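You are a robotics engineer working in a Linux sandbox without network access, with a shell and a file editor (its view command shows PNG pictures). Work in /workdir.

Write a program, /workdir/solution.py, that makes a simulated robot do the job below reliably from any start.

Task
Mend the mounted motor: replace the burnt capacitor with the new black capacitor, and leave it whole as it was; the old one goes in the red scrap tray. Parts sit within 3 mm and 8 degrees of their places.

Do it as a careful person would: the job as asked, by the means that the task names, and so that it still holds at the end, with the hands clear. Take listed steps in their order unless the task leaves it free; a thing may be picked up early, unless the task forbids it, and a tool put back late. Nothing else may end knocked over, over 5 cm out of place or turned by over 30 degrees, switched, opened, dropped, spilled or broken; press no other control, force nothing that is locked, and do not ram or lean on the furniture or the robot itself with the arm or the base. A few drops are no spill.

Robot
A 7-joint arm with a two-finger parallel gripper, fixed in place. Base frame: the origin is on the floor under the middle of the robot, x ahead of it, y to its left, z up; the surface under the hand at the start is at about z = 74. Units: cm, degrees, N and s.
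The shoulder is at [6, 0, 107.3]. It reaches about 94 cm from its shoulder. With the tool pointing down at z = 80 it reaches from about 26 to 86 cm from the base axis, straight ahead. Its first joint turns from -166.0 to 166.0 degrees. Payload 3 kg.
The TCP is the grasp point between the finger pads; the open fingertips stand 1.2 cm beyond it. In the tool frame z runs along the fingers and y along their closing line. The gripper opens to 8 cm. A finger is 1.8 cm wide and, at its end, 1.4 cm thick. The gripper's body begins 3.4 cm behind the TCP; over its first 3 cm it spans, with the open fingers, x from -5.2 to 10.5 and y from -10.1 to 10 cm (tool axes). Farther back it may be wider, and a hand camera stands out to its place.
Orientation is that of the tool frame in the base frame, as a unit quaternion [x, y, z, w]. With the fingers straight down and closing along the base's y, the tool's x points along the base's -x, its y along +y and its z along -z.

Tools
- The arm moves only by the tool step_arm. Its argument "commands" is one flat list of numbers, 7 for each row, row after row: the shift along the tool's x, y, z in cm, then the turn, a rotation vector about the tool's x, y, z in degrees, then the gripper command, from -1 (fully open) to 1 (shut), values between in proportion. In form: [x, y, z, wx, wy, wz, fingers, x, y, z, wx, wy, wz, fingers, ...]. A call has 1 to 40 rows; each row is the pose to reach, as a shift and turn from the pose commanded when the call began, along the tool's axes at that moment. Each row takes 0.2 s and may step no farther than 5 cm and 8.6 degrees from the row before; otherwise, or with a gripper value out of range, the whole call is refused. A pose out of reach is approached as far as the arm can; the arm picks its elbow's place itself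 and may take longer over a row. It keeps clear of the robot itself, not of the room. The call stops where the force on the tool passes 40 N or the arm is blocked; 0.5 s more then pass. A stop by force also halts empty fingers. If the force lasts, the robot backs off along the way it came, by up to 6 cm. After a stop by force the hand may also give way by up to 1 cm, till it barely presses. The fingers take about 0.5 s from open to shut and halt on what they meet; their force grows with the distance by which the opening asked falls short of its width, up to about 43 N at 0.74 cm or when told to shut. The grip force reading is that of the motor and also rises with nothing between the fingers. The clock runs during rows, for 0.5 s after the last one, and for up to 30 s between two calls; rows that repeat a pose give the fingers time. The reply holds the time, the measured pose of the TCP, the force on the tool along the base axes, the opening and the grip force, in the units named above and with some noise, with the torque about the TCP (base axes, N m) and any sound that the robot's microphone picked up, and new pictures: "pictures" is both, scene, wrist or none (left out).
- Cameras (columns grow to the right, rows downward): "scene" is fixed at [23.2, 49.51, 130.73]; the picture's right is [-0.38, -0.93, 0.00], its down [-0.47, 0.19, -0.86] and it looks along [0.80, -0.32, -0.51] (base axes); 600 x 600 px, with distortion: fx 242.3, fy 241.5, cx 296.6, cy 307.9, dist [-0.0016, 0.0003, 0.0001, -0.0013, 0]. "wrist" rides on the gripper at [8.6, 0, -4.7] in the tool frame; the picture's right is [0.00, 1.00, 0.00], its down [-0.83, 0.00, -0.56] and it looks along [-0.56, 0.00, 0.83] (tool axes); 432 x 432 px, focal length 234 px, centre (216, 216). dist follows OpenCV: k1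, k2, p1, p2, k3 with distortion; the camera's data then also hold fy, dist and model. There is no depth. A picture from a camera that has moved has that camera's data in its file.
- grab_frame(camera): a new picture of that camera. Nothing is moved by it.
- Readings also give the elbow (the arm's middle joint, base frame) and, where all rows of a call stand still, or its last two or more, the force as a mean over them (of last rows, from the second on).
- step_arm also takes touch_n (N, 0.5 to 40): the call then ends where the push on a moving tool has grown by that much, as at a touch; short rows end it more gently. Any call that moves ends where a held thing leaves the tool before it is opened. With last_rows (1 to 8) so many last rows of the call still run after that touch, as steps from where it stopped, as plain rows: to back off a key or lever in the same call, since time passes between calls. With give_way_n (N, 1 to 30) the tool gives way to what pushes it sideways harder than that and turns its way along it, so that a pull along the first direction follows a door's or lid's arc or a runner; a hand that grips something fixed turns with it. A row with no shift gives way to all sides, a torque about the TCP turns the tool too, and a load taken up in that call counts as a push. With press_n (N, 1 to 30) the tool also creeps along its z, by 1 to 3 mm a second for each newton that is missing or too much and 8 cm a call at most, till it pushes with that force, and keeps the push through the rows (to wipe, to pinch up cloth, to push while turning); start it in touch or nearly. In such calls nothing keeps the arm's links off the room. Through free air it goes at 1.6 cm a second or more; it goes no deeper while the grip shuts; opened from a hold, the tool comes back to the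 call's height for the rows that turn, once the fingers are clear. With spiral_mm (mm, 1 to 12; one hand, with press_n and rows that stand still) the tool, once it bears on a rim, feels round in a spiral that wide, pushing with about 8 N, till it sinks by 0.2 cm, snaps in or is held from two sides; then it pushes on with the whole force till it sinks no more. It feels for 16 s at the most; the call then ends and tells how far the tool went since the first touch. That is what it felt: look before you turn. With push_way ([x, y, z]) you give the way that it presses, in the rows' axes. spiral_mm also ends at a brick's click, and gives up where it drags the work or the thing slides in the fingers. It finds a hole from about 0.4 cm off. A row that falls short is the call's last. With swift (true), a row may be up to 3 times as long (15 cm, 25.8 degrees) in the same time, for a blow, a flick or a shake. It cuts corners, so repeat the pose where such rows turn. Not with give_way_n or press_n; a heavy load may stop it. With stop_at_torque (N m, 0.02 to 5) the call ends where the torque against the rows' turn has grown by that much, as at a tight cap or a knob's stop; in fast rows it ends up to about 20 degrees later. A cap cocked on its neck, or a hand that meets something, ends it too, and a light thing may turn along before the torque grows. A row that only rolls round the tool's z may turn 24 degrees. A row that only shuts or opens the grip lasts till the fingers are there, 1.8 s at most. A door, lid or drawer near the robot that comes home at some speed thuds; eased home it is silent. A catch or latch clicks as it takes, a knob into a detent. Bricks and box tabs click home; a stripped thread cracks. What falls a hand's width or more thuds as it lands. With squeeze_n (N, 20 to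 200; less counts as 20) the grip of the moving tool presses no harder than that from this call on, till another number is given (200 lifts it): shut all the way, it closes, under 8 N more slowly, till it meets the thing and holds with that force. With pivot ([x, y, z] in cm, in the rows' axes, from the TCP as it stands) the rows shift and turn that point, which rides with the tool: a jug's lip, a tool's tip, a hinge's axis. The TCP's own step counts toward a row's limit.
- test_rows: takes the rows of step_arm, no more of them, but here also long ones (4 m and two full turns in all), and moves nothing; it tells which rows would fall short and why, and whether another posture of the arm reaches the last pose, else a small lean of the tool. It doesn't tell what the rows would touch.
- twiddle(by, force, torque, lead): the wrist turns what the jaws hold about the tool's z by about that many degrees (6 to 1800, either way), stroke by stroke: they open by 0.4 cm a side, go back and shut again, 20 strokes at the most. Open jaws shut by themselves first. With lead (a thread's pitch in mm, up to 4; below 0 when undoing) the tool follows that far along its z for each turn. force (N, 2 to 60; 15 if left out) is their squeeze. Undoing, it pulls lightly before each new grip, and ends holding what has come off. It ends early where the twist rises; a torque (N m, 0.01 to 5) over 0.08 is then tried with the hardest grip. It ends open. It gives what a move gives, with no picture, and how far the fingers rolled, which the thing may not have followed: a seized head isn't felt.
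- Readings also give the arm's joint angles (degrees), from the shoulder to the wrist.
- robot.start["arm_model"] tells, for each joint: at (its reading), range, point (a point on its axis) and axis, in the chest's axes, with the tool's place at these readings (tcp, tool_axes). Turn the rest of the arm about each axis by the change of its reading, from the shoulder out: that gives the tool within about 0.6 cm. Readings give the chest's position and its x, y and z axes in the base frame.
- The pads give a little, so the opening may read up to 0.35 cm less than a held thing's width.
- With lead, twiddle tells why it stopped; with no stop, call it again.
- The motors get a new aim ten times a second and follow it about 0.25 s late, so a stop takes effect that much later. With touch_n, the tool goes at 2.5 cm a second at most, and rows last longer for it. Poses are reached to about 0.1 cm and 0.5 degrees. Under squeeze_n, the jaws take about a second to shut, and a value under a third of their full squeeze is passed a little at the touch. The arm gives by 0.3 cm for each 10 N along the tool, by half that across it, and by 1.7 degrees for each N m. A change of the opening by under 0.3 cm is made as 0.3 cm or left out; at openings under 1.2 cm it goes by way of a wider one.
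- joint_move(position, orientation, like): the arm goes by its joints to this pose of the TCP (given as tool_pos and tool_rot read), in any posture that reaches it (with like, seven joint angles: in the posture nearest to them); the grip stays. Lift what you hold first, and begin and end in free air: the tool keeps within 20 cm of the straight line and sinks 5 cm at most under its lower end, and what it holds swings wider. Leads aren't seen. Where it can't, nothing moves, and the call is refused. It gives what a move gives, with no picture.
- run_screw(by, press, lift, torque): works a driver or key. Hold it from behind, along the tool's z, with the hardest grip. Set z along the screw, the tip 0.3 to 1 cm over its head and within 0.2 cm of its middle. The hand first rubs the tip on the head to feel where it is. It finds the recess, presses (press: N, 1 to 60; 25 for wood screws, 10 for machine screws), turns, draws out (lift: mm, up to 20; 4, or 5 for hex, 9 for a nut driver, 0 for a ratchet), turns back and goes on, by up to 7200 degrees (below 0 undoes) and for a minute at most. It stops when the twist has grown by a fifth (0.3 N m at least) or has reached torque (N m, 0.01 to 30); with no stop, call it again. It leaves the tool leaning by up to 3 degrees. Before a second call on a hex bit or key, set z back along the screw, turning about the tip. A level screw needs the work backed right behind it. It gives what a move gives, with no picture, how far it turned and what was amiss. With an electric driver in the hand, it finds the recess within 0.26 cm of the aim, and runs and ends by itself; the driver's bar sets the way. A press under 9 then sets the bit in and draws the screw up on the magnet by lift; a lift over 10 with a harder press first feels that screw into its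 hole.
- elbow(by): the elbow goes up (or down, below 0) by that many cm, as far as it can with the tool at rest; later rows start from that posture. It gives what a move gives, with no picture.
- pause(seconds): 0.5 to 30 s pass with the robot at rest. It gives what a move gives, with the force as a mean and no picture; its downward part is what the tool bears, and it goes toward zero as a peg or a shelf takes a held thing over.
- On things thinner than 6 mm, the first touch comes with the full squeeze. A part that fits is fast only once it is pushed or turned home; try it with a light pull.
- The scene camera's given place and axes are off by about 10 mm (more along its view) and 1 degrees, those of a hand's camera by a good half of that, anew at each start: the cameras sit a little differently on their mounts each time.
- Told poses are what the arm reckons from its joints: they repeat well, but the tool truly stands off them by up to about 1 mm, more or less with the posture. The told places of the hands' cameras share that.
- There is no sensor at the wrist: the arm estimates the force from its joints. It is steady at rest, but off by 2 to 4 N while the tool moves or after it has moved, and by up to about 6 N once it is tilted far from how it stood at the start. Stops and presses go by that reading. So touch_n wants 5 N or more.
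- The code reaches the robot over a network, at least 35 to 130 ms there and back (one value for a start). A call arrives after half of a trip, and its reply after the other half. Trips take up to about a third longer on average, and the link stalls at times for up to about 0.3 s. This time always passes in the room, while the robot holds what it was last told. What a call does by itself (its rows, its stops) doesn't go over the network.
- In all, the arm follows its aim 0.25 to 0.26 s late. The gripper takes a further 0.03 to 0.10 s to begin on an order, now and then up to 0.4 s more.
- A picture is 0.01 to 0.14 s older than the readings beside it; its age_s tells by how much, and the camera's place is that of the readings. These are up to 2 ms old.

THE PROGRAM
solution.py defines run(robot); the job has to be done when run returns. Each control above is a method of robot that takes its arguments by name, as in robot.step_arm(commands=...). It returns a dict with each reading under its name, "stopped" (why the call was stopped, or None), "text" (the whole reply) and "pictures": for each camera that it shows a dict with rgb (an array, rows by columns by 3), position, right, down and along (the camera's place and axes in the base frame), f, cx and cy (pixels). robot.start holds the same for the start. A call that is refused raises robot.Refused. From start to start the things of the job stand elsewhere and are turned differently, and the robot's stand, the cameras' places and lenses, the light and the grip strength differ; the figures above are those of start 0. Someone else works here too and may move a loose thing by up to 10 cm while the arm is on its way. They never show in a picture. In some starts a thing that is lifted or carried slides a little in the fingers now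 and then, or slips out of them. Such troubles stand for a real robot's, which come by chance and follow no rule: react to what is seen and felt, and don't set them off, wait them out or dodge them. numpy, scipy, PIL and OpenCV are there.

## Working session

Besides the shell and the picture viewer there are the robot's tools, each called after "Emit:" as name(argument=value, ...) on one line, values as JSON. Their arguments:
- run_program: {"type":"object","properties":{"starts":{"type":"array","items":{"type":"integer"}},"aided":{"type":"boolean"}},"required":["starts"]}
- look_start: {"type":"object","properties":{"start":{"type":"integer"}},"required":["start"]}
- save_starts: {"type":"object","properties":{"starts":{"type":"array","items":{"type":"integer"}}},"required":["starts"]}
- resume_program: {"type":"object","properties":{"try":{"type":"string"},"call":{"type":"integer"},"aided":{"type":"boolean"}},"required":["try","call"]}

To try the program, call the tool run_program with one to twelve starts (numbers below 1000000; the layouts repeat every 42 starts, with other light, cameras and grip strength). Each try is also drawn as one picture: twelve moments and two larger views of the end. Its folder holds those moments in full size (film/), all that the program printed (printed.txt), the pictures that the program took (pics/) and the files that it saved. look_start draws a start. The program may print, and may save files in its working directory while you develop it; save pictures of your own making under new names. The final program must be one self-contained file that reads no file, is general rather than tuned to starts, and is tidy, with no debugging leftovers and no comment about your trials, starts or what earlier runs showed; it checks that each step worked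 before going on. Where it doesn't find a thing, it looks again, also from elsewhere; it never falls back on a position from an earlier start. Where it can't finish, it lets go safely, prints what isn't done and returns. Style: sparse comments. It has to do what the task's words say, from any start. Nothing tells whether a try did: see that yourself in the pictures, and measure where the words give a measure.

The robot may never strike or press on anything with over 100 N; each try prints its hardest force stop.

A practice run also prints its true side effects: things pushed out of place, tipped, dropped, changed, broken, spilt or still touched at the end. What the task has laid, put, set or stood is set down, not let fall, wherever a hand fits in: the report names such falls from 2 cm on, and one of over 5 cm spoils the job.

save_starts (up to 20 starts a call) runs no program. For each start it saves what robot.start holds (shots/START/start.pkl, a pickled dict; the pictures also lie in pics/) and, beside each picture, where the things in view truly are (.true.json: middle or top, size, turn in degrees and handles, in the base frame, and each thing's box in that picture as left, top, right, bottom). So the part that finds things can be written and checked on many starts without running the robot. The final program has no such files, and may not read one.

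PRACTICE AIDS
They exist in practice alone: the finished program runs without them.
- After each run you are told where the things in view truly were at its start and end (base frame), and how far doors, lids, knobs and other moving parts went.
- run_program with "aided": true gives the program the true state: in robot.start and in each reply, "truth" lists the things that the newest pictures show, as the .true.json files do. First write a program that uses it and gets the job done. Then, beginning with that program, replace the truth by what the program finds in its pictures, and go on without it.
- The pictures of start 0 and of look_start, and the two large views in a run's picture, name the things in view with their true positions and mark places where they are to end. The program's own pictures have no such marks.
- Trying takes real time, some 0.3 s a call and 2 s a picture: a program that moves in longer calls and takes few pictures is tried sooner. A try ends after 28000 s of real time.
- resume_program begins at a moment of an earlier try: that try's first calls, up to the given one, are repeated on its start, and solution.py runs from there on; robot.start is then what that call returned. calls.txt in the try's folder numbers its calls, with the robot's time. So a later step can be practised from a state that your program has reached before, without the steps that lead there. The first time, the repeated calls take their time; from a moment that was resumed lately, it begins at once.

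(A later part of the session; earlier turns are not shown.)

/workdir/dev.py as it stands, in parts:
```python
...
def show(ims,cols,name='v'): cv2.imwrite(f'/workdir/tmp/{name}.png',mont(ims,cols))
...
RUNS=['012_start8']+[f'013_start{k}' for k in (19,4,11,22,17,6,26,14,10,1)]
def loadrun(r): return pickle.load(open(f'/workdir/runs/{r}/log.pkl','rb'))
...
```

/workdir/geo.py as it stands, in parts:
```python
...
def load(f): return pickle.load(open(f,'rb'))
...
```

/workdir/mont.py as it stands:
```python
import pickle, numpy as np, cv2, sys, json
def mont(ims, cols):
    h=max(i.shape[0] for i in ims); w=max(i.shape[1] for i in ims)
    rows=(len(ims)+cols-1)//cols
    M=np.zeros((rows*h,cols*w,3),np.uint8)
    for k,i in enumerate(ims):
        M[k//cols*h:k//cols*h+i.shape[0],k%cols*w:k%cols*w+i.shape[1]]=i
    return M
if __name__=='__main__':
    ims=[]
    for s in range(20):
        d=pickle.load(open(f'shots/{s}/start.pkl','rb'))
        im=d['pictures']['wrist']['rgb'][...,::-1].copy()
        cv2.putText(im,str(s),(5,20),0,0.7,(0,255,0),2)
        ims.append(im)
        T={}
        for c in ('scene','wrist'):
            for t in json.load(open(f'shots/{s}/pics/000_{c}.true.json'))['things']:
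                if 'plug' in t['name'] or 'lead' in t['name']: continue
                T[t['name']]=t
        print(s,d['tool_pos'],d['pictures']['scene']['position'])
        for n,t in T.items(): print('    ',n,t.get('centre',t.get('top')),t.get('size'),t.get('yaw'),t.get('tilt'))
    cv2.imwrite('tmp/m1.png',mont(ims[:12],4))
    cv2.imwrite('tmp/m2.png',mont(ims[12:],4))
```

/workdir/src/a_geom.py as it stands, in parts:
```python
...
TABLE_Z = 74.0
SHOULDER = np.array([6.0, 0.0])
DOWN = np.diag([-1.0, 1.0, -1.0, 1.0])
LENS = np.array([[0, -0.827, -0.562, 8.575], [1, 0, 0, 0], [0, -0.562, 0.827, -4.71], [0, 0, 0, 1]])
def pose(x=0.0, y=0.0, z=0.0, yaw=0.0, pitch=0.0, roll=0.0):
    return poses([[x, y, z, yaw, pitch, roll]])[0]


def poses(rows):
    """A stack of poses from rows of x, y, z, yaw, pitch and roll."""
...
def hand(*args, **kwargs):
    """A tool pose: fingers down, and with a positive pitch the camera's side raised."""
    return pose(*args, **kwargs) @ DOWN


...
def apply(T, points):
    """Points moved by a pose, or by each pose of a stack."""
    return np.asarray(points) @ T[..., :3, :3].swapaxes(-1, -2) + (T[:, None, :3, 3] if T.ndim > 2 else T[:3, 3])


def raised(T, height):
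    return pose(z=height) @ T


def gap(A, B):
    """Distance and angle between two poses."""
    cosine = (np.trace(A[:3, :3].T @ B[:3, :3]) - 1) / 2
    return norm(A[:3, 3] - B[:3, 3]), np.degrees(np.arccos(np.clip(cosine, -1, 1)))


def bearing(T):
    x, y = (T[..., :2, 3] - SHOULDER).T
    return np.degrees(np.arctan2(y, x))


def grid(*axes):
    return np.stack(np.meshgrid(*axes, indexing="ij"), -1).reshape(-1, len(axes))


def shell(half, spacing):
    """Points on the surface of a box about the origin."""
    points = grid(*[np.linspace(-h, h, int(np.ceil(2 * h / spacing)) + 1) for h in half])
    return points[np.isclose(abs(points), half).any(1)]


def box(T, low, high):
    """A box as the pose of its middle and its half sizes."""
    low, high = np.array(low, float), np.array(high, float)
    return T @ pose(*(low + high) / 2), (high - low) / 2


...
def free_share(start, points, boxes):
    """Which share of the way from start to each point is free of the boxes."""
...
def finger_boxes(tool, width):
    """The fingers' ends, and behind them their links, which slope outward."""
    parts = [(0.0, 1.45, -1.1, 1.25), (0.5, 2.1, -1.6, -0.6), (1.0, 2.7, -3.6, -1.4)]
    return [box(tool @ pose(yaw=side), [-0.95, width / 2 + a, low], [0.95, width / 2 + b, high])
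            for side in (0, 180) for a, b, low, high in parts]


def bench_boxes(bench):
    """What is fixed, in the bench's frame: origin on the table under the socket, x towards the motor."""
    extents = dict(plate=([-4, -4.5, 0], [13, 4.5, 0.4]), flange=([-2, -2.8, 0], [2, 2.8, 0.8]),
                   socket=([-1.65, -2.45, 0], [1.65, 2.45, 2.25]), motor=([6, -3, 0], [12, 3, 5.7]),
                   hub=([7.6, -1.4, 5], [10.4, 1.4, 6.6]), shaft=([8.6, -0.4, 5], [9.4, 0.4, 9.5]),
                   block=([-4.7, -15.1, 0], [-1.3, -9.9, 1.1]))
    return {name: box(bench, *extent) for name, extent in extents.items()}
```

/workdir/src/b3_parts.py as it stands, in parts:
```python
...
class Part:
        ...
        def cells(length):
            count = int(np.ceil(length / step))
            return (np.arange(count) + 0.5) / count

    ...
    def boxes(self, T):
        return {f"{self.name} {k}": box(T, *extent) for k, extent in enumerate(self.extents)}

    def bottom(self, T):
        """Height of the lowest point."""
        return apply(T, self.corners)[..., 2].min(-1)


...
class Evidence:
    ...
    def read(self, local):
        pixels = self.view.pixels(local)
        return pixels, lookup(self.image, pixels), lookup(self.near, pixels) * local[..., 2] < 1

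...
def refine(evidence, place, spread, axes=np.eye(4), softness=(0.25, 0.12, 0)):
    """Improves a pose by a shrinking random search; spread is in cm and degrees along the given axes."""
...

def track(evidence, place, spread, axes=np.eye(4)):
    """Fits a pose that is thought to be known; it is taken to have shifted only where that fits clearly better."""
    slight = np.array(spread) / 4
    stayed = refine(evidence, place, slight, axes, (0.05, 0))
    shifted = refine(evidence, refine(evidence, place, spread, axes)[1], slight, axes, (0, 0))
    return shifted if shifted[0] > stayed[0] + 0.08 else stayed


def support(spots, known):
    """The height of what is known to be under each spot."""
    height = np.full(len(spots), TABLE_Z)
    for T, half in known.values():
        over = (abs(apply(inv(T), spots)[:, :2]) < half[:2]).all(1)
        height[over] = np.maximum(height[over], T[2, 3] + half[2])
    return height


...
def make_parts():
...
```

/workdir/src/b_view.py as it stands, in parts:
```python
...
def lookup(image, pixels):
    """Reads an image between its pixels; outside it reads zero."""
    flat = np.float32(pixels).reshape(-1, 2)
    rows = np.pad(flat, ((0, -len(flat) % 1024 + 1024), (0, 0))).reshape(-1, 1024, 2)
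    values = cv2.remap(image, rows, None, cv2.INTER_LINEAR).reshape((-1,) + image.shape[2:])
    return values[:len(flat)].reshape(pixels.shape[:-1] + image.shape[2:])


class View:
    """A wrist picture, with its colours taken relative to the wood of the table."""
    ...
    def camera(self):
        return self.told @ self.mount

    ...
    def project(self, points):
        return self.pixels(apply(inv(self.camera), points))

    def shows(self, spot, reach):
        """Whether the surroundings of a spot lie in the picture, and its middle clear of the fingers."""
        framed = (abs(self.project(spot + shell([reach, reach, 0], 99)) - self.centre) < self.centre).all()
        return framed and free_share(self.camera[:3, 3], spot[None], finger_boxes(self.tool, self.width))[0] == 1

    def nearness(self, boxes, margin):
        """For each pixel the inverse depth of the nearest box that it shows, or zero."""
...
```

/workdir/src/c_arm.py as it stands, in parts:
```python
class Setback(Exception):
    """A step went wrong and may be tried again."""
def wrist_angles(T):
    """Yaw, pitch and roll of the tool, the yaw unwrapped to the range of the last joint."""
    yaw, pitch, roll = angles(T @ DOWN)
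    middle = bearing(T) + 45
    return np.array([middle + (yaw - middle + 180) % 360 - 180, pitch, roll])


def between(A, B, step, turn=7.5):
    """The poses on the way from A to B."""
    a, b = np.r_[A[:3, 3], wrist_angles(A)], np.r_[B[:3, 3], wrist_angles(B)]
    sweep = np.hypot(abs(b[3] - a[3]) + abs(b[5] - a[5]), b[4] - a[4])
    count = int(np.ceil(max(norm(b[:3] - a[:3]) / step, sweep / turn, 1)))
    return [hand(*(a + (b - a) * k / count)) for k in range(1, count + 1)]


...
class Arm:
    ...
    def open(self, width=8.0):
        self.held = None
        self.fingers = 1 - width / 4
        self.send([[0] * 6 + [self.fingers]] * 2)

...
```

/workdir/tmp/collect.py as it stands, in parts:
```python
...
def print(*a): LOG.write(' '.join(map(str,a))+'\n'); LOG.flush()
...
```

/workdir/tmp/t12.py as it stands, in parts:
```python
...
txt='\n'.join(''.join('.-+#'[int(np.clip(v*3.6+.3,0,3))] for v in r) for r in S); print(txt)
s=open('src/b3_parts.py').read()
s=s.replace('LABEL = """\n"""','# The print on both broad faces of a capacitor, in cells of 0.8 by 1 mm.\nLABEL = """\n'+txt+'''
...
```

View /workdir/tmp/v.png

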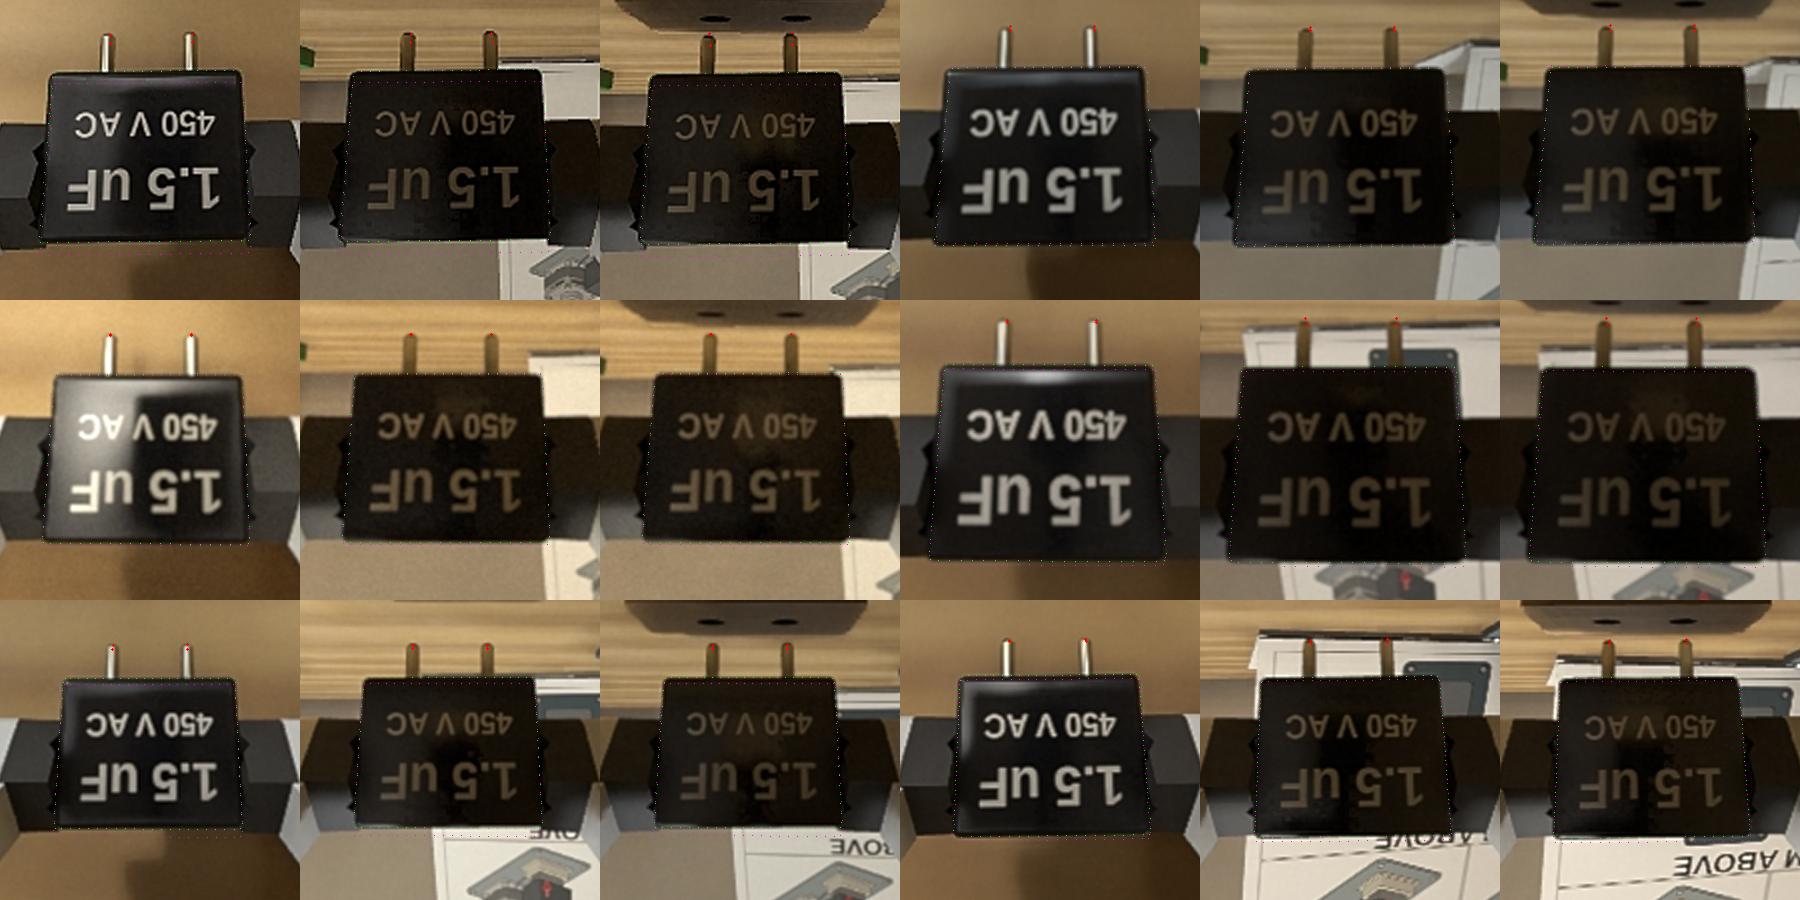

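```bash
cd /workdir; python - <<'E'
s=open('src/b3_parts.py').read()
a=s.index('def track('); b=s.index('def support(')
s=s[:a]+'''def track(evidence, place, spreads, axes=np.eye(4)):
    """Fits a pose that is thought to be known; each wider spread counts only where it fits clearly better."""
    best = refine(evidence, place, np.divide(spreads[0], 4), axes, (0.05, 0))
    for spread in spreads:
        fit = refine(evidence, refine(evidence, place, spread, axes)[1], np.divide(spread, 4), axes, (0, 0))
        best = fit if fit[0] > best[0] + 0.12 else best
    return best


'''+s[b:]
open('src/b3_parts.py','w').write(s)
E
cat > src/d_room.py <<'E'
def hand_points(*widths):
    """Points on the hand, in the tool's frame: fingers, body, camera and wrist."""
    tool = np.eye(4)
    pieces = [(piece, 0.5) for width in widths for piece in finger_boxes(tool, width)]
    pieces += [(box(tool, [-4.5, -10.1, -4.4], [4.5, 10.1, -3.4]), 1.0), (box(tool, [-5.3, -10.1, -10], [5.3, 10.1, -4.6]), 1.3),
               (box(tool, [5, -2.2, -10], [10.5, 2.2, -5.5]), 1.3), (box(LENS, [-2.2, -1.4, -2.6], [2.2, 1.4, 0]), 1.0),
               (box(tool, [-6, -6, -28], [6, 6, -10]), 2.0)]
    return np.float32(np.concatenate([apply(T, shell(half, spacing)) for (T, half), spacing in pieces]))


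def disc(radius):
    return cv2.getStructuringElement(cv2.MORPH_ELLIPSE, (2 * round(radius / CELL) + 1,) * 2)


class Room:
    """The table about the bench as a map of heights: known things by their boxes, all else by where no wood shows."""

    def __init__(self, bench):
        self.corner, self.count = bench[:2, 3] - 50, round(100 / CELL)
        axis = (np.arange(self.count) + 0.5) * CELL
        self.cells = grid(self.corner[0] + axis, self.corner[1] + axis, [TABLE_Z]).reshape(self.count, self.count, 3)
        self.bare = np.zeros((self.count, self.count), np.uint8)
        self.front = apply(inv(bench), self.cells)[..., 0] < -20

    def note(self, view):
        wood = cv2.morphologyEx(view.wood, cv2.MORPH_OPEN, np.ones((5, 5)))
        wood[view.nearness(finger_boxes(view.tool, view.width), 0.7) > 0] = 0
        steep = norm(self.cells - view.camera[:3, 3], axis=2) < 2.2 * (view.camera[2, 3] - TABLE_Z)
        self.bare |= (lookup(wood, view.project(self.cells)) > 0.5) & steep

    def index(self, points):
        return tuple(np.moveaxis(np.clip((points[..., :2] - self.corner) / CELL, 0, self.count - 1).astype(int), -1, 0))

    def tops(self, boxes, margin):
        """The heights of the boxes above the table, widened by a margin."""
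        height = np.zeros(self.bare.shape, np.float32)
        for T, half in boxes:
            window = tuple(slice(k.min(), k.max() + 1) for k in self.index(apply(T, shell(half, 99))))
            share = free_share(T[:3, 3] + [0, 0, 1e4], self.cells[window], [(T, half)])
            height[window] = np.maximum(height[window], (1 - share) * 1e4)
        return cv2.dilate(height + 0.15 * (height > 0), disc(margin))

    def heights(self, boxes, margin):
        """The same with the clutter, which is taken to be the higher the wider it is."""
        self.bare |= self.tops(boxes, 1.0) > 0
        clutter = cv2.morphologyEx(np.uint8((self.bare == 0) & ~self.front), cv2.MORPH_OPEN, disc(0.15))
        inward = cv2.distanceTransform(clutter, cv2.DIST_L2, 3) * CELL
        return np.maximum(cv2.dilate(np.minimum(0.3 * clutter + 3 * inward, 28, dtype=np.float32), disc(margin)), self.tops(boxes, margin))

    def spare(self, heights, places, points):
        """For each pose of a stack, how far the points could sink before they touch."""
        spare = [np.zeros(0)]
        for k in range(0, len(places), 500):
            moved = apply(np.float32(places[k:k + 500]), points)
            spare.append((moved[..., 2] - heights[self.index(moved)]).min(1) - TABLE_Z)
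        return np.concatenate(spare)

    def vacant(self, boxes, spots, radius):
        """Which spots have bare table all round them."""
        taken = np.uint8(self.heights(boxes, 0) > 0) | (cv2.morphologyEx(self.bare, cv2.MORPH_CLOSE, disc(0.3)) == 0)
        return cv2.distanceTransform(1 - taken, cv2.DIST_L2, 3)[self.index(spots)] * CELL > radius

    def route(self, heights, A, B, points, lowest):
        """Stations from A to B: up, across at the lowest clear height, perhaps with a bend, and down."""
        way = B[:2, 3] - A[:2, 3]
        aside = np.array([way[1], -way[0]]) / max(norm(way), 8)
        routes = []
        for bend in (0, 4, -4, 8, -8, 13, -13):
            middle = hand(*(A[:2, 3] + B[:2, 3]) / 2 + bend * aside, A[2, 3], *(wrist_angles(A) + wrist_angles(B)) / 2)
            path = np.array([A] + between(A, middle, 0.7, 3) + between(middle, B, 0.7, 3))
            height = max(lowest, (path[:, 2, 3] - self.spare(heights, path, points)).max() + 0.5)
            stations = [raised(T, height - T[2, 3]) for T in ([A, middle, B] if bend else [A, B])]
            routes.append((height + 0.2 * abs(bend), stations))
        return min(routes, key=lambda route: route[0])[1]
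E
cat > src/e_plan.py <<'E'
def make_grasps(part):
    """Ways to hold a part: the tool's poses in its frame, the widths between the pads, and the costs."""
    ways = [(pose(), 1, 0), (pose(yaw=90), 0, 6)] + [(pose(roll=90), 2, 15)] * bool(part.pins)
    turns = poses(grid([0], [0], [0], [0, 180], [0], [0]))[:, None] @ poses(grid([0], [0], [0], [0], range(0, 360, 2), [0])) @ DOWN
    grasps, widths, costs = [], [], []
    for turn, across, cost in ways:
        for shares in grid(*[[0, 0.4, -0.4, 0.62, -0.62]] * 2):
            shares = np.insert(shares, across, 0)
            tools = pose(*shares * part.half - [0, 0, part.pins / 2 * (across == 2)]) @ turn @ turns.reshape(-1, 4, 4)
            off = norm(shares + 0.45 * tools[:, :3, 2], axis=1)
            grasps.append(tools[off < 0.6])
            costs.append(cost + 8 * off[off < 0.6] ** 2)
            widths.append(np.full(len(costs[-1]), 2 * part.half[across] + part.pins * (across == 2)))
    return [np.concatenate(column) for column in (grasps, widths, costs)]


def strain(tools, most_lean):
    """The cost of each pose of the tool to the wrist; infinite beyond its range."""
    lean = np.degrees(np.arccos(np.clip(-tools[:, 2, 2], -1, 1)))
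    yaw = (np.degrees(np.arctan2(-tools[:, 1, 0], -tools[:, 0, 0])) - bearing(tools) + 135) % 360 - 135
    fine = (lean <= most_lean) & (yaw > -100) & (yaw < 190) & ((lean < 31) | (abs(yaw) < 80))
    return np.where(fine, 0.08 * lean + 0.03 * np.maximum(abs(yaw) - 45, 0), np.inf)


class Goal:
    """Poses in which a part may be left, with their costs."""

    def __init__(self, kind, places, costs, most_lean=60):
        best = np.argsort(costs)[:700]
        self.kind, self.places, self.costs, self.most_lean = kind, places[best], costs[best], most_lean


def resting(kind, part, frame, spots, yaws, pitches, spins, floor=TABLE_Z):
    """A goal of poses on a level floor, from spots, yaws, pitches and spins that are each given with their costs."""
    choices = [np.array(list(choice.items()), object) for choice in (spots, yaws, pitches, spins)]
    picks = grid(*[range(len(choice)) for choice in choices])
    spot, yaw, pitch, spin = (choice[pick, 0] for choice, pick in zip(choices, picks.T))
    zero = np.zeros(len(picks))
    places = frame @ poses(np.c_[list(spot), zero, yaw, pitch, zero]) @ poses(np.c_[zero, zero, zero, spin, zero, zero])
    places[:, 2, 3] += floor - part.bottom(places)
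    return Goal(kind, places, sum(np.float64(choice[pick, 1]) for choice, pick in zip(choices, picks.T)))


class Planner:
    """Chooses how to take a part and where to leave it."""

    def __init__(self, arm, room, part, others):
        self.arm, self.room, self.part = arm, room, part
        self.maps = [room.heights(others, margin) for margin in (0.7, 0.25)]
        self.refused = []

    def crowding(self, tools, points, extra=0):
        """The cost of how near the hand comes to things; infinite where it would touch."""
        wide, narrow = (np.maximum(heights, extra) for heights in self.maps)
        cost = np.full(len(tools), np.inf)
        rest = np.flatnonzero(self.room.spare(narrow, tools, points[::11]) > 0.04)
        for heights, surcharge in ((narrow, 5), (wide, 0)):
            spare = self.room.spare(heights, tools[rest], points)
            rest, spare = rest[spare > 0.04], spare[spare > 0.04]
            cost[rest] = np.minimum(cost[rest], surcharge + 10 * np.maximum(0.4 - spare, 0))
        return cost

    def reaches(self, T):
        if any(far < 3 and turn < 12 for far, turn in (gap(T, other) for other in self.refused)):
            return False
        if not self.arm.reaches(T):
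            self.refused.append(T)
            return False
        return True

    def picks(self, most_lean):
        """The clear ways to take the part where it is: tool poses, grasps, widths, openings and costs."""
        part, found = self.part, []
        grasps, widths, costs = make_grasps(part)
        own = self.room.tops(part.boxes(part.pose).values(), 0.25)
        for skew, play, surcharge in ((0, 1.8, 0), (0, 1.1, 4), (12, 2.2, 12), (-12, 2.2, 12)):
            tools = part.pose @ grasps @ pose(roll=skew)
            cost = costs + surcharge + strain(tools, most_lean)
            for width in np.unique(widths):
                some = (widths == width) & (cost < np.inf) & (not skew or (tools[:, 2, 1] * (part.pose @ grasps)[:, 2, 1] > tools[:, 2, 1] ** 2 - 0.003))
                cost[some] += self.crowding(tools[some], hand_points(min(width + play, 8)), own)
                cost[(widths == width) & ~some] = np.inf
            found.append([column[cost < np.inf] for column in (tools, grasps, widths, np.minimum(widths + play, 8), cost)])
        return [np.concatenate(column) for column in zip(*found)]

    def pairs(self, goal, grasps, widths, costs):
        """Yields a grasp's number and a place for the part that go together, the cheapest first."""
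        upright = -goal.places[:, 2, :3] @ grasps[:, :3, 2].T > np.cos(np.radians(goal.most_lean))
        places, ways = np.nonzero(upright)
        total = costs[ways] + goal.costs[places] + strain(goal.places[places] @ grasps[ways], goal.most_lean)
        order = np.argsort(total)[:np.count_nonzero(total < np.inf)]
        for batch in np.split(order, range(3000, len(order), 3000)):
            for width in np.unique(widths[ways[batch]]):
                some = batch[widths[ways[batch]] == width]
                total[some] += self.crowding(goal.places[places[some]] @ grasps[ways[some]], hand_points(width, width + RELEASE))
            for k in batch[np.argsort(total[batch])]:
                if total[k] < np.inf:
                    yield ways[k], goal.places[places[k]]

    def choose_pick(self, goals, most_lean):
        """The tool's pose, the grasp, the width and the opening for the first goal that can be served."""
        tools, grasps, widths, openings, costs = self.picks(most_lean)
        for goal in goals:
            for way, place in self.pairs(goal, grasps, widths, costs):
                if self.reaches(tools[way]) and self.reaches(place @ grasps[way]):
                    return tools[way], grasps[way], widths[way], openings[way]
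        raise Setback(f"there is no way to take the {self.part.title}")

    def choose_place(self, goals, grasp, width):
        for goal in goals:
            for _, place in self.pairs(goal, grasp[None], np.array([width]), np.zeros(1)):
                if self.reaches(place @ grasp):
                    return goal.kind, place
        raise Setback(f"there is no place to put the {self.part.title} down")
E
cat > tmp/t19.py <<'E'
exec(open('/workdir/dev.py').read())
cal=pickle.load(open('tmp/cal.pkl','rb')); ims=[]
new,old,cover,tray=make_parts()
for r in RUNS[:8]:
    d=loadrun(r); m,B=cal[r]; t0=time.time(); room=Room(B)
    for e in d['log'][:4]: room.note(View(e['pic'],e['w'],m))
    t=d['log'][3]['truth']['scrap tray']; K={**bench_boxes(B),**tray.boxes(pose(*t['top'][:2],75.5,t['yaw'])),**cover.boxes(B@pose(z=3.15))}
    t1=time.time(); H=room.heights(K.values(),.25); print(r,t1-t0,time.time()-t1,H.dtype)
    im=cv2.applyColorMap(np.uint8(np.sqrt(H/28)*255),cv2.COLORMAP_JET); im[H==0]=255*room.bare[H==0][:,None]
    ims.append(cv2.resize(im[::-1,::-1],None,fx=.6,fy=.6,interpolation=cv2.INTER_AREA))
show(ims,4); print(len(hand_points(5)),[len(make_grasps(p)[0]) for p in (new,cover)])
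E
sed -i 's/^SHOULDER = /CELL = 0.125\nRELEASE = 1.0\nSHOULDER = /' src/a_geom.py; python tmp/t19.py
```

```text
012_start8 0.28600406646728516 0.049981117248535156 float64
013_start19 0.25262975692749023 0.04827404022216797 float64
013_start4 0.2265017032623291 0.047864675521850586 float64
013_start11 0.21756649017333984 0.04703950881958008 float64
013_start22 0.24486660957336426 0.05477762222290039 float64
013_start17 0.22188639640808105 0.052855730056762695 float64
013_start6 0.22037839889526367 0.04934072494506836 float64
013_start26 0.22342920303344727 0.05024123191833496 float64
2076 [10104, 6736]
```

View /workdir/tmp/v.png

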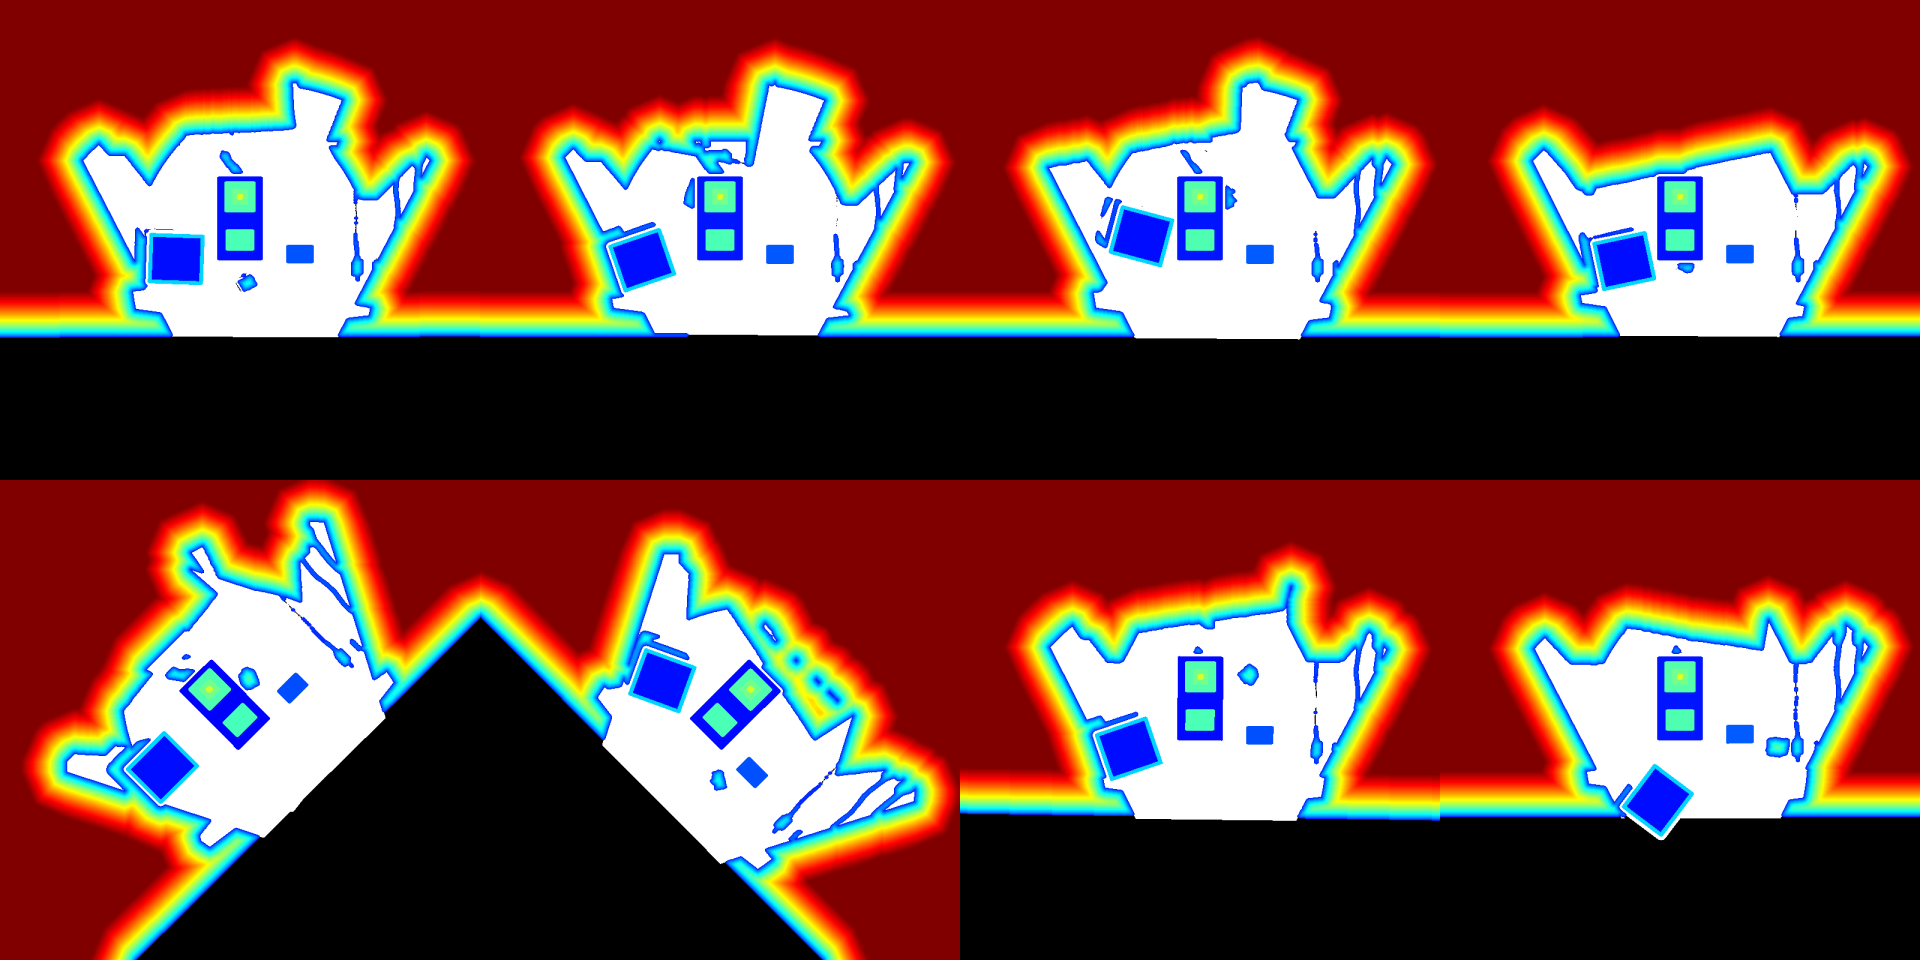

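```bash
cd /workdir; grep -hE "^(plugged|pull|covered|in |tray|parked|laid)" runs/013_start{17,10,4}/log.txt | cut -c1-220; tail -n 12 runs/013_start14/printed.txt; tail -n 12 runs/013_start26/printed.txt; grep -n "spiral" runs/013_start17/calls.txt | cut -c1-300; grep -rh "would fall short" runs/*/printed.txt runs/*/log.txt | head -3 | cut -c1-600; python - <<'E'
import pickle
d=pickle.load(open('/workdir/shots/0/start.pkl','rb')); print(d.keys()); print([(j['at'],j['range']) for j in d['arm_model']['joints']] if 'joints' in d['arm_model'] else d['arm_model'])
E
```

```text
laid [42.74, -32.56, 75.57] [1.7, -1.0, 0.9] 3.81 [-39.2, 30.7, -9.5, 140.8, -40.6, -8.3, 39.5] stopped in row 6: the force on the tool  None
in [55.73, -39.28, 77.22] [1.3, -1.4, -0.1] 3.81 [-10.4, 50.6, -34.6, 121.4, -30.7, -28.2, 52.3] stopped in row 12: the force on the tool None
parked [57.92, -26.64, 77.31] [-0.2, 0.0, 1.2] 5.59 [-42.6, 36.0, 14.4, 117.8, -18.5, 28.1, 30.7] stopped in row 6: the force on the tool  None
tray [75.25, -21.01, 76.97] [1.1, -0.8, 1.0] 3.81 [-23.4, 50.8, 3.1, 99.3, -34.9, 2.5, 32.3] stopped in row 10: the force on the tool None
plugged [66.86, -33.03, 78.13] [3.1, -1.3, -4.3] 3.81 [-39.9, 48.4, 12.8, 92.0, -13.1, 39.8, 23.7] stopped in row 3: it sank and bears agai None
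pull [66.86, -33.03, 78.13] [1.7, -1.0, -8.3] 3.81 [-39.9, 48.4, 12.8, 92.0, -13.0, 39.8, 23.7]  None
covered [66.95, -33.02, 78.02] [-1.6, 0.7, 1.0] 5.59 [-38.1, 48.9, 11.1, 90.6, -12.4, 41.6, 23.6] stopped in row 3: it sank and bears agai snap
laid [43.26, 21.98, 75.52] [2.5, 1.8, 2.4] 3.8 [-21.7, 37.8, 49.1, 149.6, -138.8, 56.5, -32.9] stopped in row 6: the force on the tool  None
in [57.11, 26.52, 77.29] [0.8, -0.1, -0.5] 3.8 [-32.2, 58.5, 58.7, 126.7, -127.4, 53.2, 113.4] stopped in row 12: the force on the tool None
parked [49.83, 37.0, 77.36] [0.1, 1.2, 1.6] 5.6 [18.0, 36.2, 20.5, 119.5, -25.8, 28.5, 57.7] stopped in row 7: the force on the tool  None
tray [66.28, 52.95, 77.04] [-0.1, 2.0, 1.7] 3.8 [18.2, 67.2, 28.2, 75.5, -35.3, 18.3, -2.3] stopped in row 10: the force on the tool None
plugged [60.77, 39.04, 77.86] [-2.9, -1.6, 3.0] 3.8 [20.5, 47.0, 16.7, 96.0, -19.5, 39.8, 47.0] stopped in row 3: it sank and bears agai snap
pull [60.77, 39.04, 77.86] [-2.2, -1.2, 1.3] 3.8 [20.4, 47.0, 16.7, 96.0, -19.5, 39.8, 47.0]  None
covered [60.69, 39.03, 78.08] [2.0, 2.8, 2.3] 5.6 [20.7, 46.6, 16.4, 96.3, -18.6, 39.8, 46.7] stopped in row 3: it sank and bears agai snap
laid [48.38, 17.13, 75.69] [1.9, -2.3, 2.1] 3.8 [23.7, 33.5, 10.4, 148.2, 39.7, -29.3, -8.4] stopped in row 6: the force on the tool  None
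in [62.09, 21.5, 77.26] [1.3, -2.7, 4.1] 3.8 [72.3, 55.7, -41.1, 110.3, 133.2, 4.8, -78.9] stopped in row 11: the force on the tool None
parked [54.77, 31.98, 77.32] [2.9, -0.4, 1.5] 5.61 [43.7, 35.4, -9.7, 118.0, 11.8, 27.6, 25.5] stopped in row 6: the force on the tool  None
tray [66.63, 46.22, 77.02] [2.2, -2.4, 2.7] 3.8 [63.1, 62.1, -29.4, 82.2, 0.5, 27.0, 65.7] stopped in row 9: the force on the tool  None
plugged [65.72, 34.0, 77.88] [0.7, -0.9, 0.1] 3.8 [38.4, 48.0, -9.9, 92.3, 11.2, 40.5, 23.1] stopped in row 3: it sank and bears agai snap
pull [65.72, 34.0, 77.88] [1.4, -0.2, -2.2] 3.8 [38.4, 48.0, -9.9, 92.3, 11.2, 40.5, 23.1]  None
covered [65.67, 33.97, 78.0] [2.8, -0.1, 1.5] 5.61 [37.3, 47.3, -8.4, 93.4, 8.8, 39.0, 24.4] stopped in row 3: it sank and bears agai snap
{'stopped': None, 'text': 'would fall short: row 1 (row 1: the arm is stretched; short by 22.2 cm and 8.0 degrees; no clear posture reaches the last pose from here)', 'would fall short': 'row 1 (row 1: the arm is stretched; short by 22.2 cm and 8.0 degrees; no clear posture reaches the last pose from here)', 'pictures': {}}
{'stopped': None, 'text': 'would fall short: row 1 (row 1: the arm is stretched; short by 22.2 cm and 9.0 degrees; no clear posture reaches the last pose from here)', 'would fall short': 'row 1 (row 1: the arm is stretched; short by 22.2 cm and 9.0 degrees; no clear posture reaches the last pose from here)', 'pictures': {}}
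dict_keys(['stopped', 'text', 't', 'tool_pos', 'tool_rot', 'ft_force', 'torque', 'gripper_width', 'finger_force', 'joint angles', 'elbow', 'chest position', 'chest axes', 'pictures', 'arm_model'])
{'at': [23.79, -17.44, 0.12, 142.4, 0.03, 55.0, 23.9], 'range': [[-164.0, 164.0], [-99.0, 99.0], [-164.0, 164.0], [6.0, 174.0], [-164.0, 164.0], [-33.0, 179.0], [-209.0, 119.0]], 'point': [[6.0, 0.0, 0.0], [6.0, 0.0, 0.0], [-2.66, -3.82, 30.15], [4.53, -0.63, 32.62], [37.62, 14.03, 17.37], [37.62, 14.03, 17.37], [45.68, 17.6, 6.68]], 'axis': [[0.0, 0.0, 1.0], [-0.4035, 0.915, 0.0], [-0.2742, -0.1209, 0.9541], [-0.4053, 0.9142, -0.0006], [0.7493, 0.3318, -0.5731], [-0.405, 0.9143, -0.0002], [0.0006, 0.0001, -1.0]], 'slides': [False, False, False, False, False, False, False], 'tcp': [45.68, 17.6, -3.32], 'tool_axes': [[-1.0, 0.0002, -0.0006], [0.0002, 1.0, 0.0001], [0.0006, 0.0001, -1.0]]}
```

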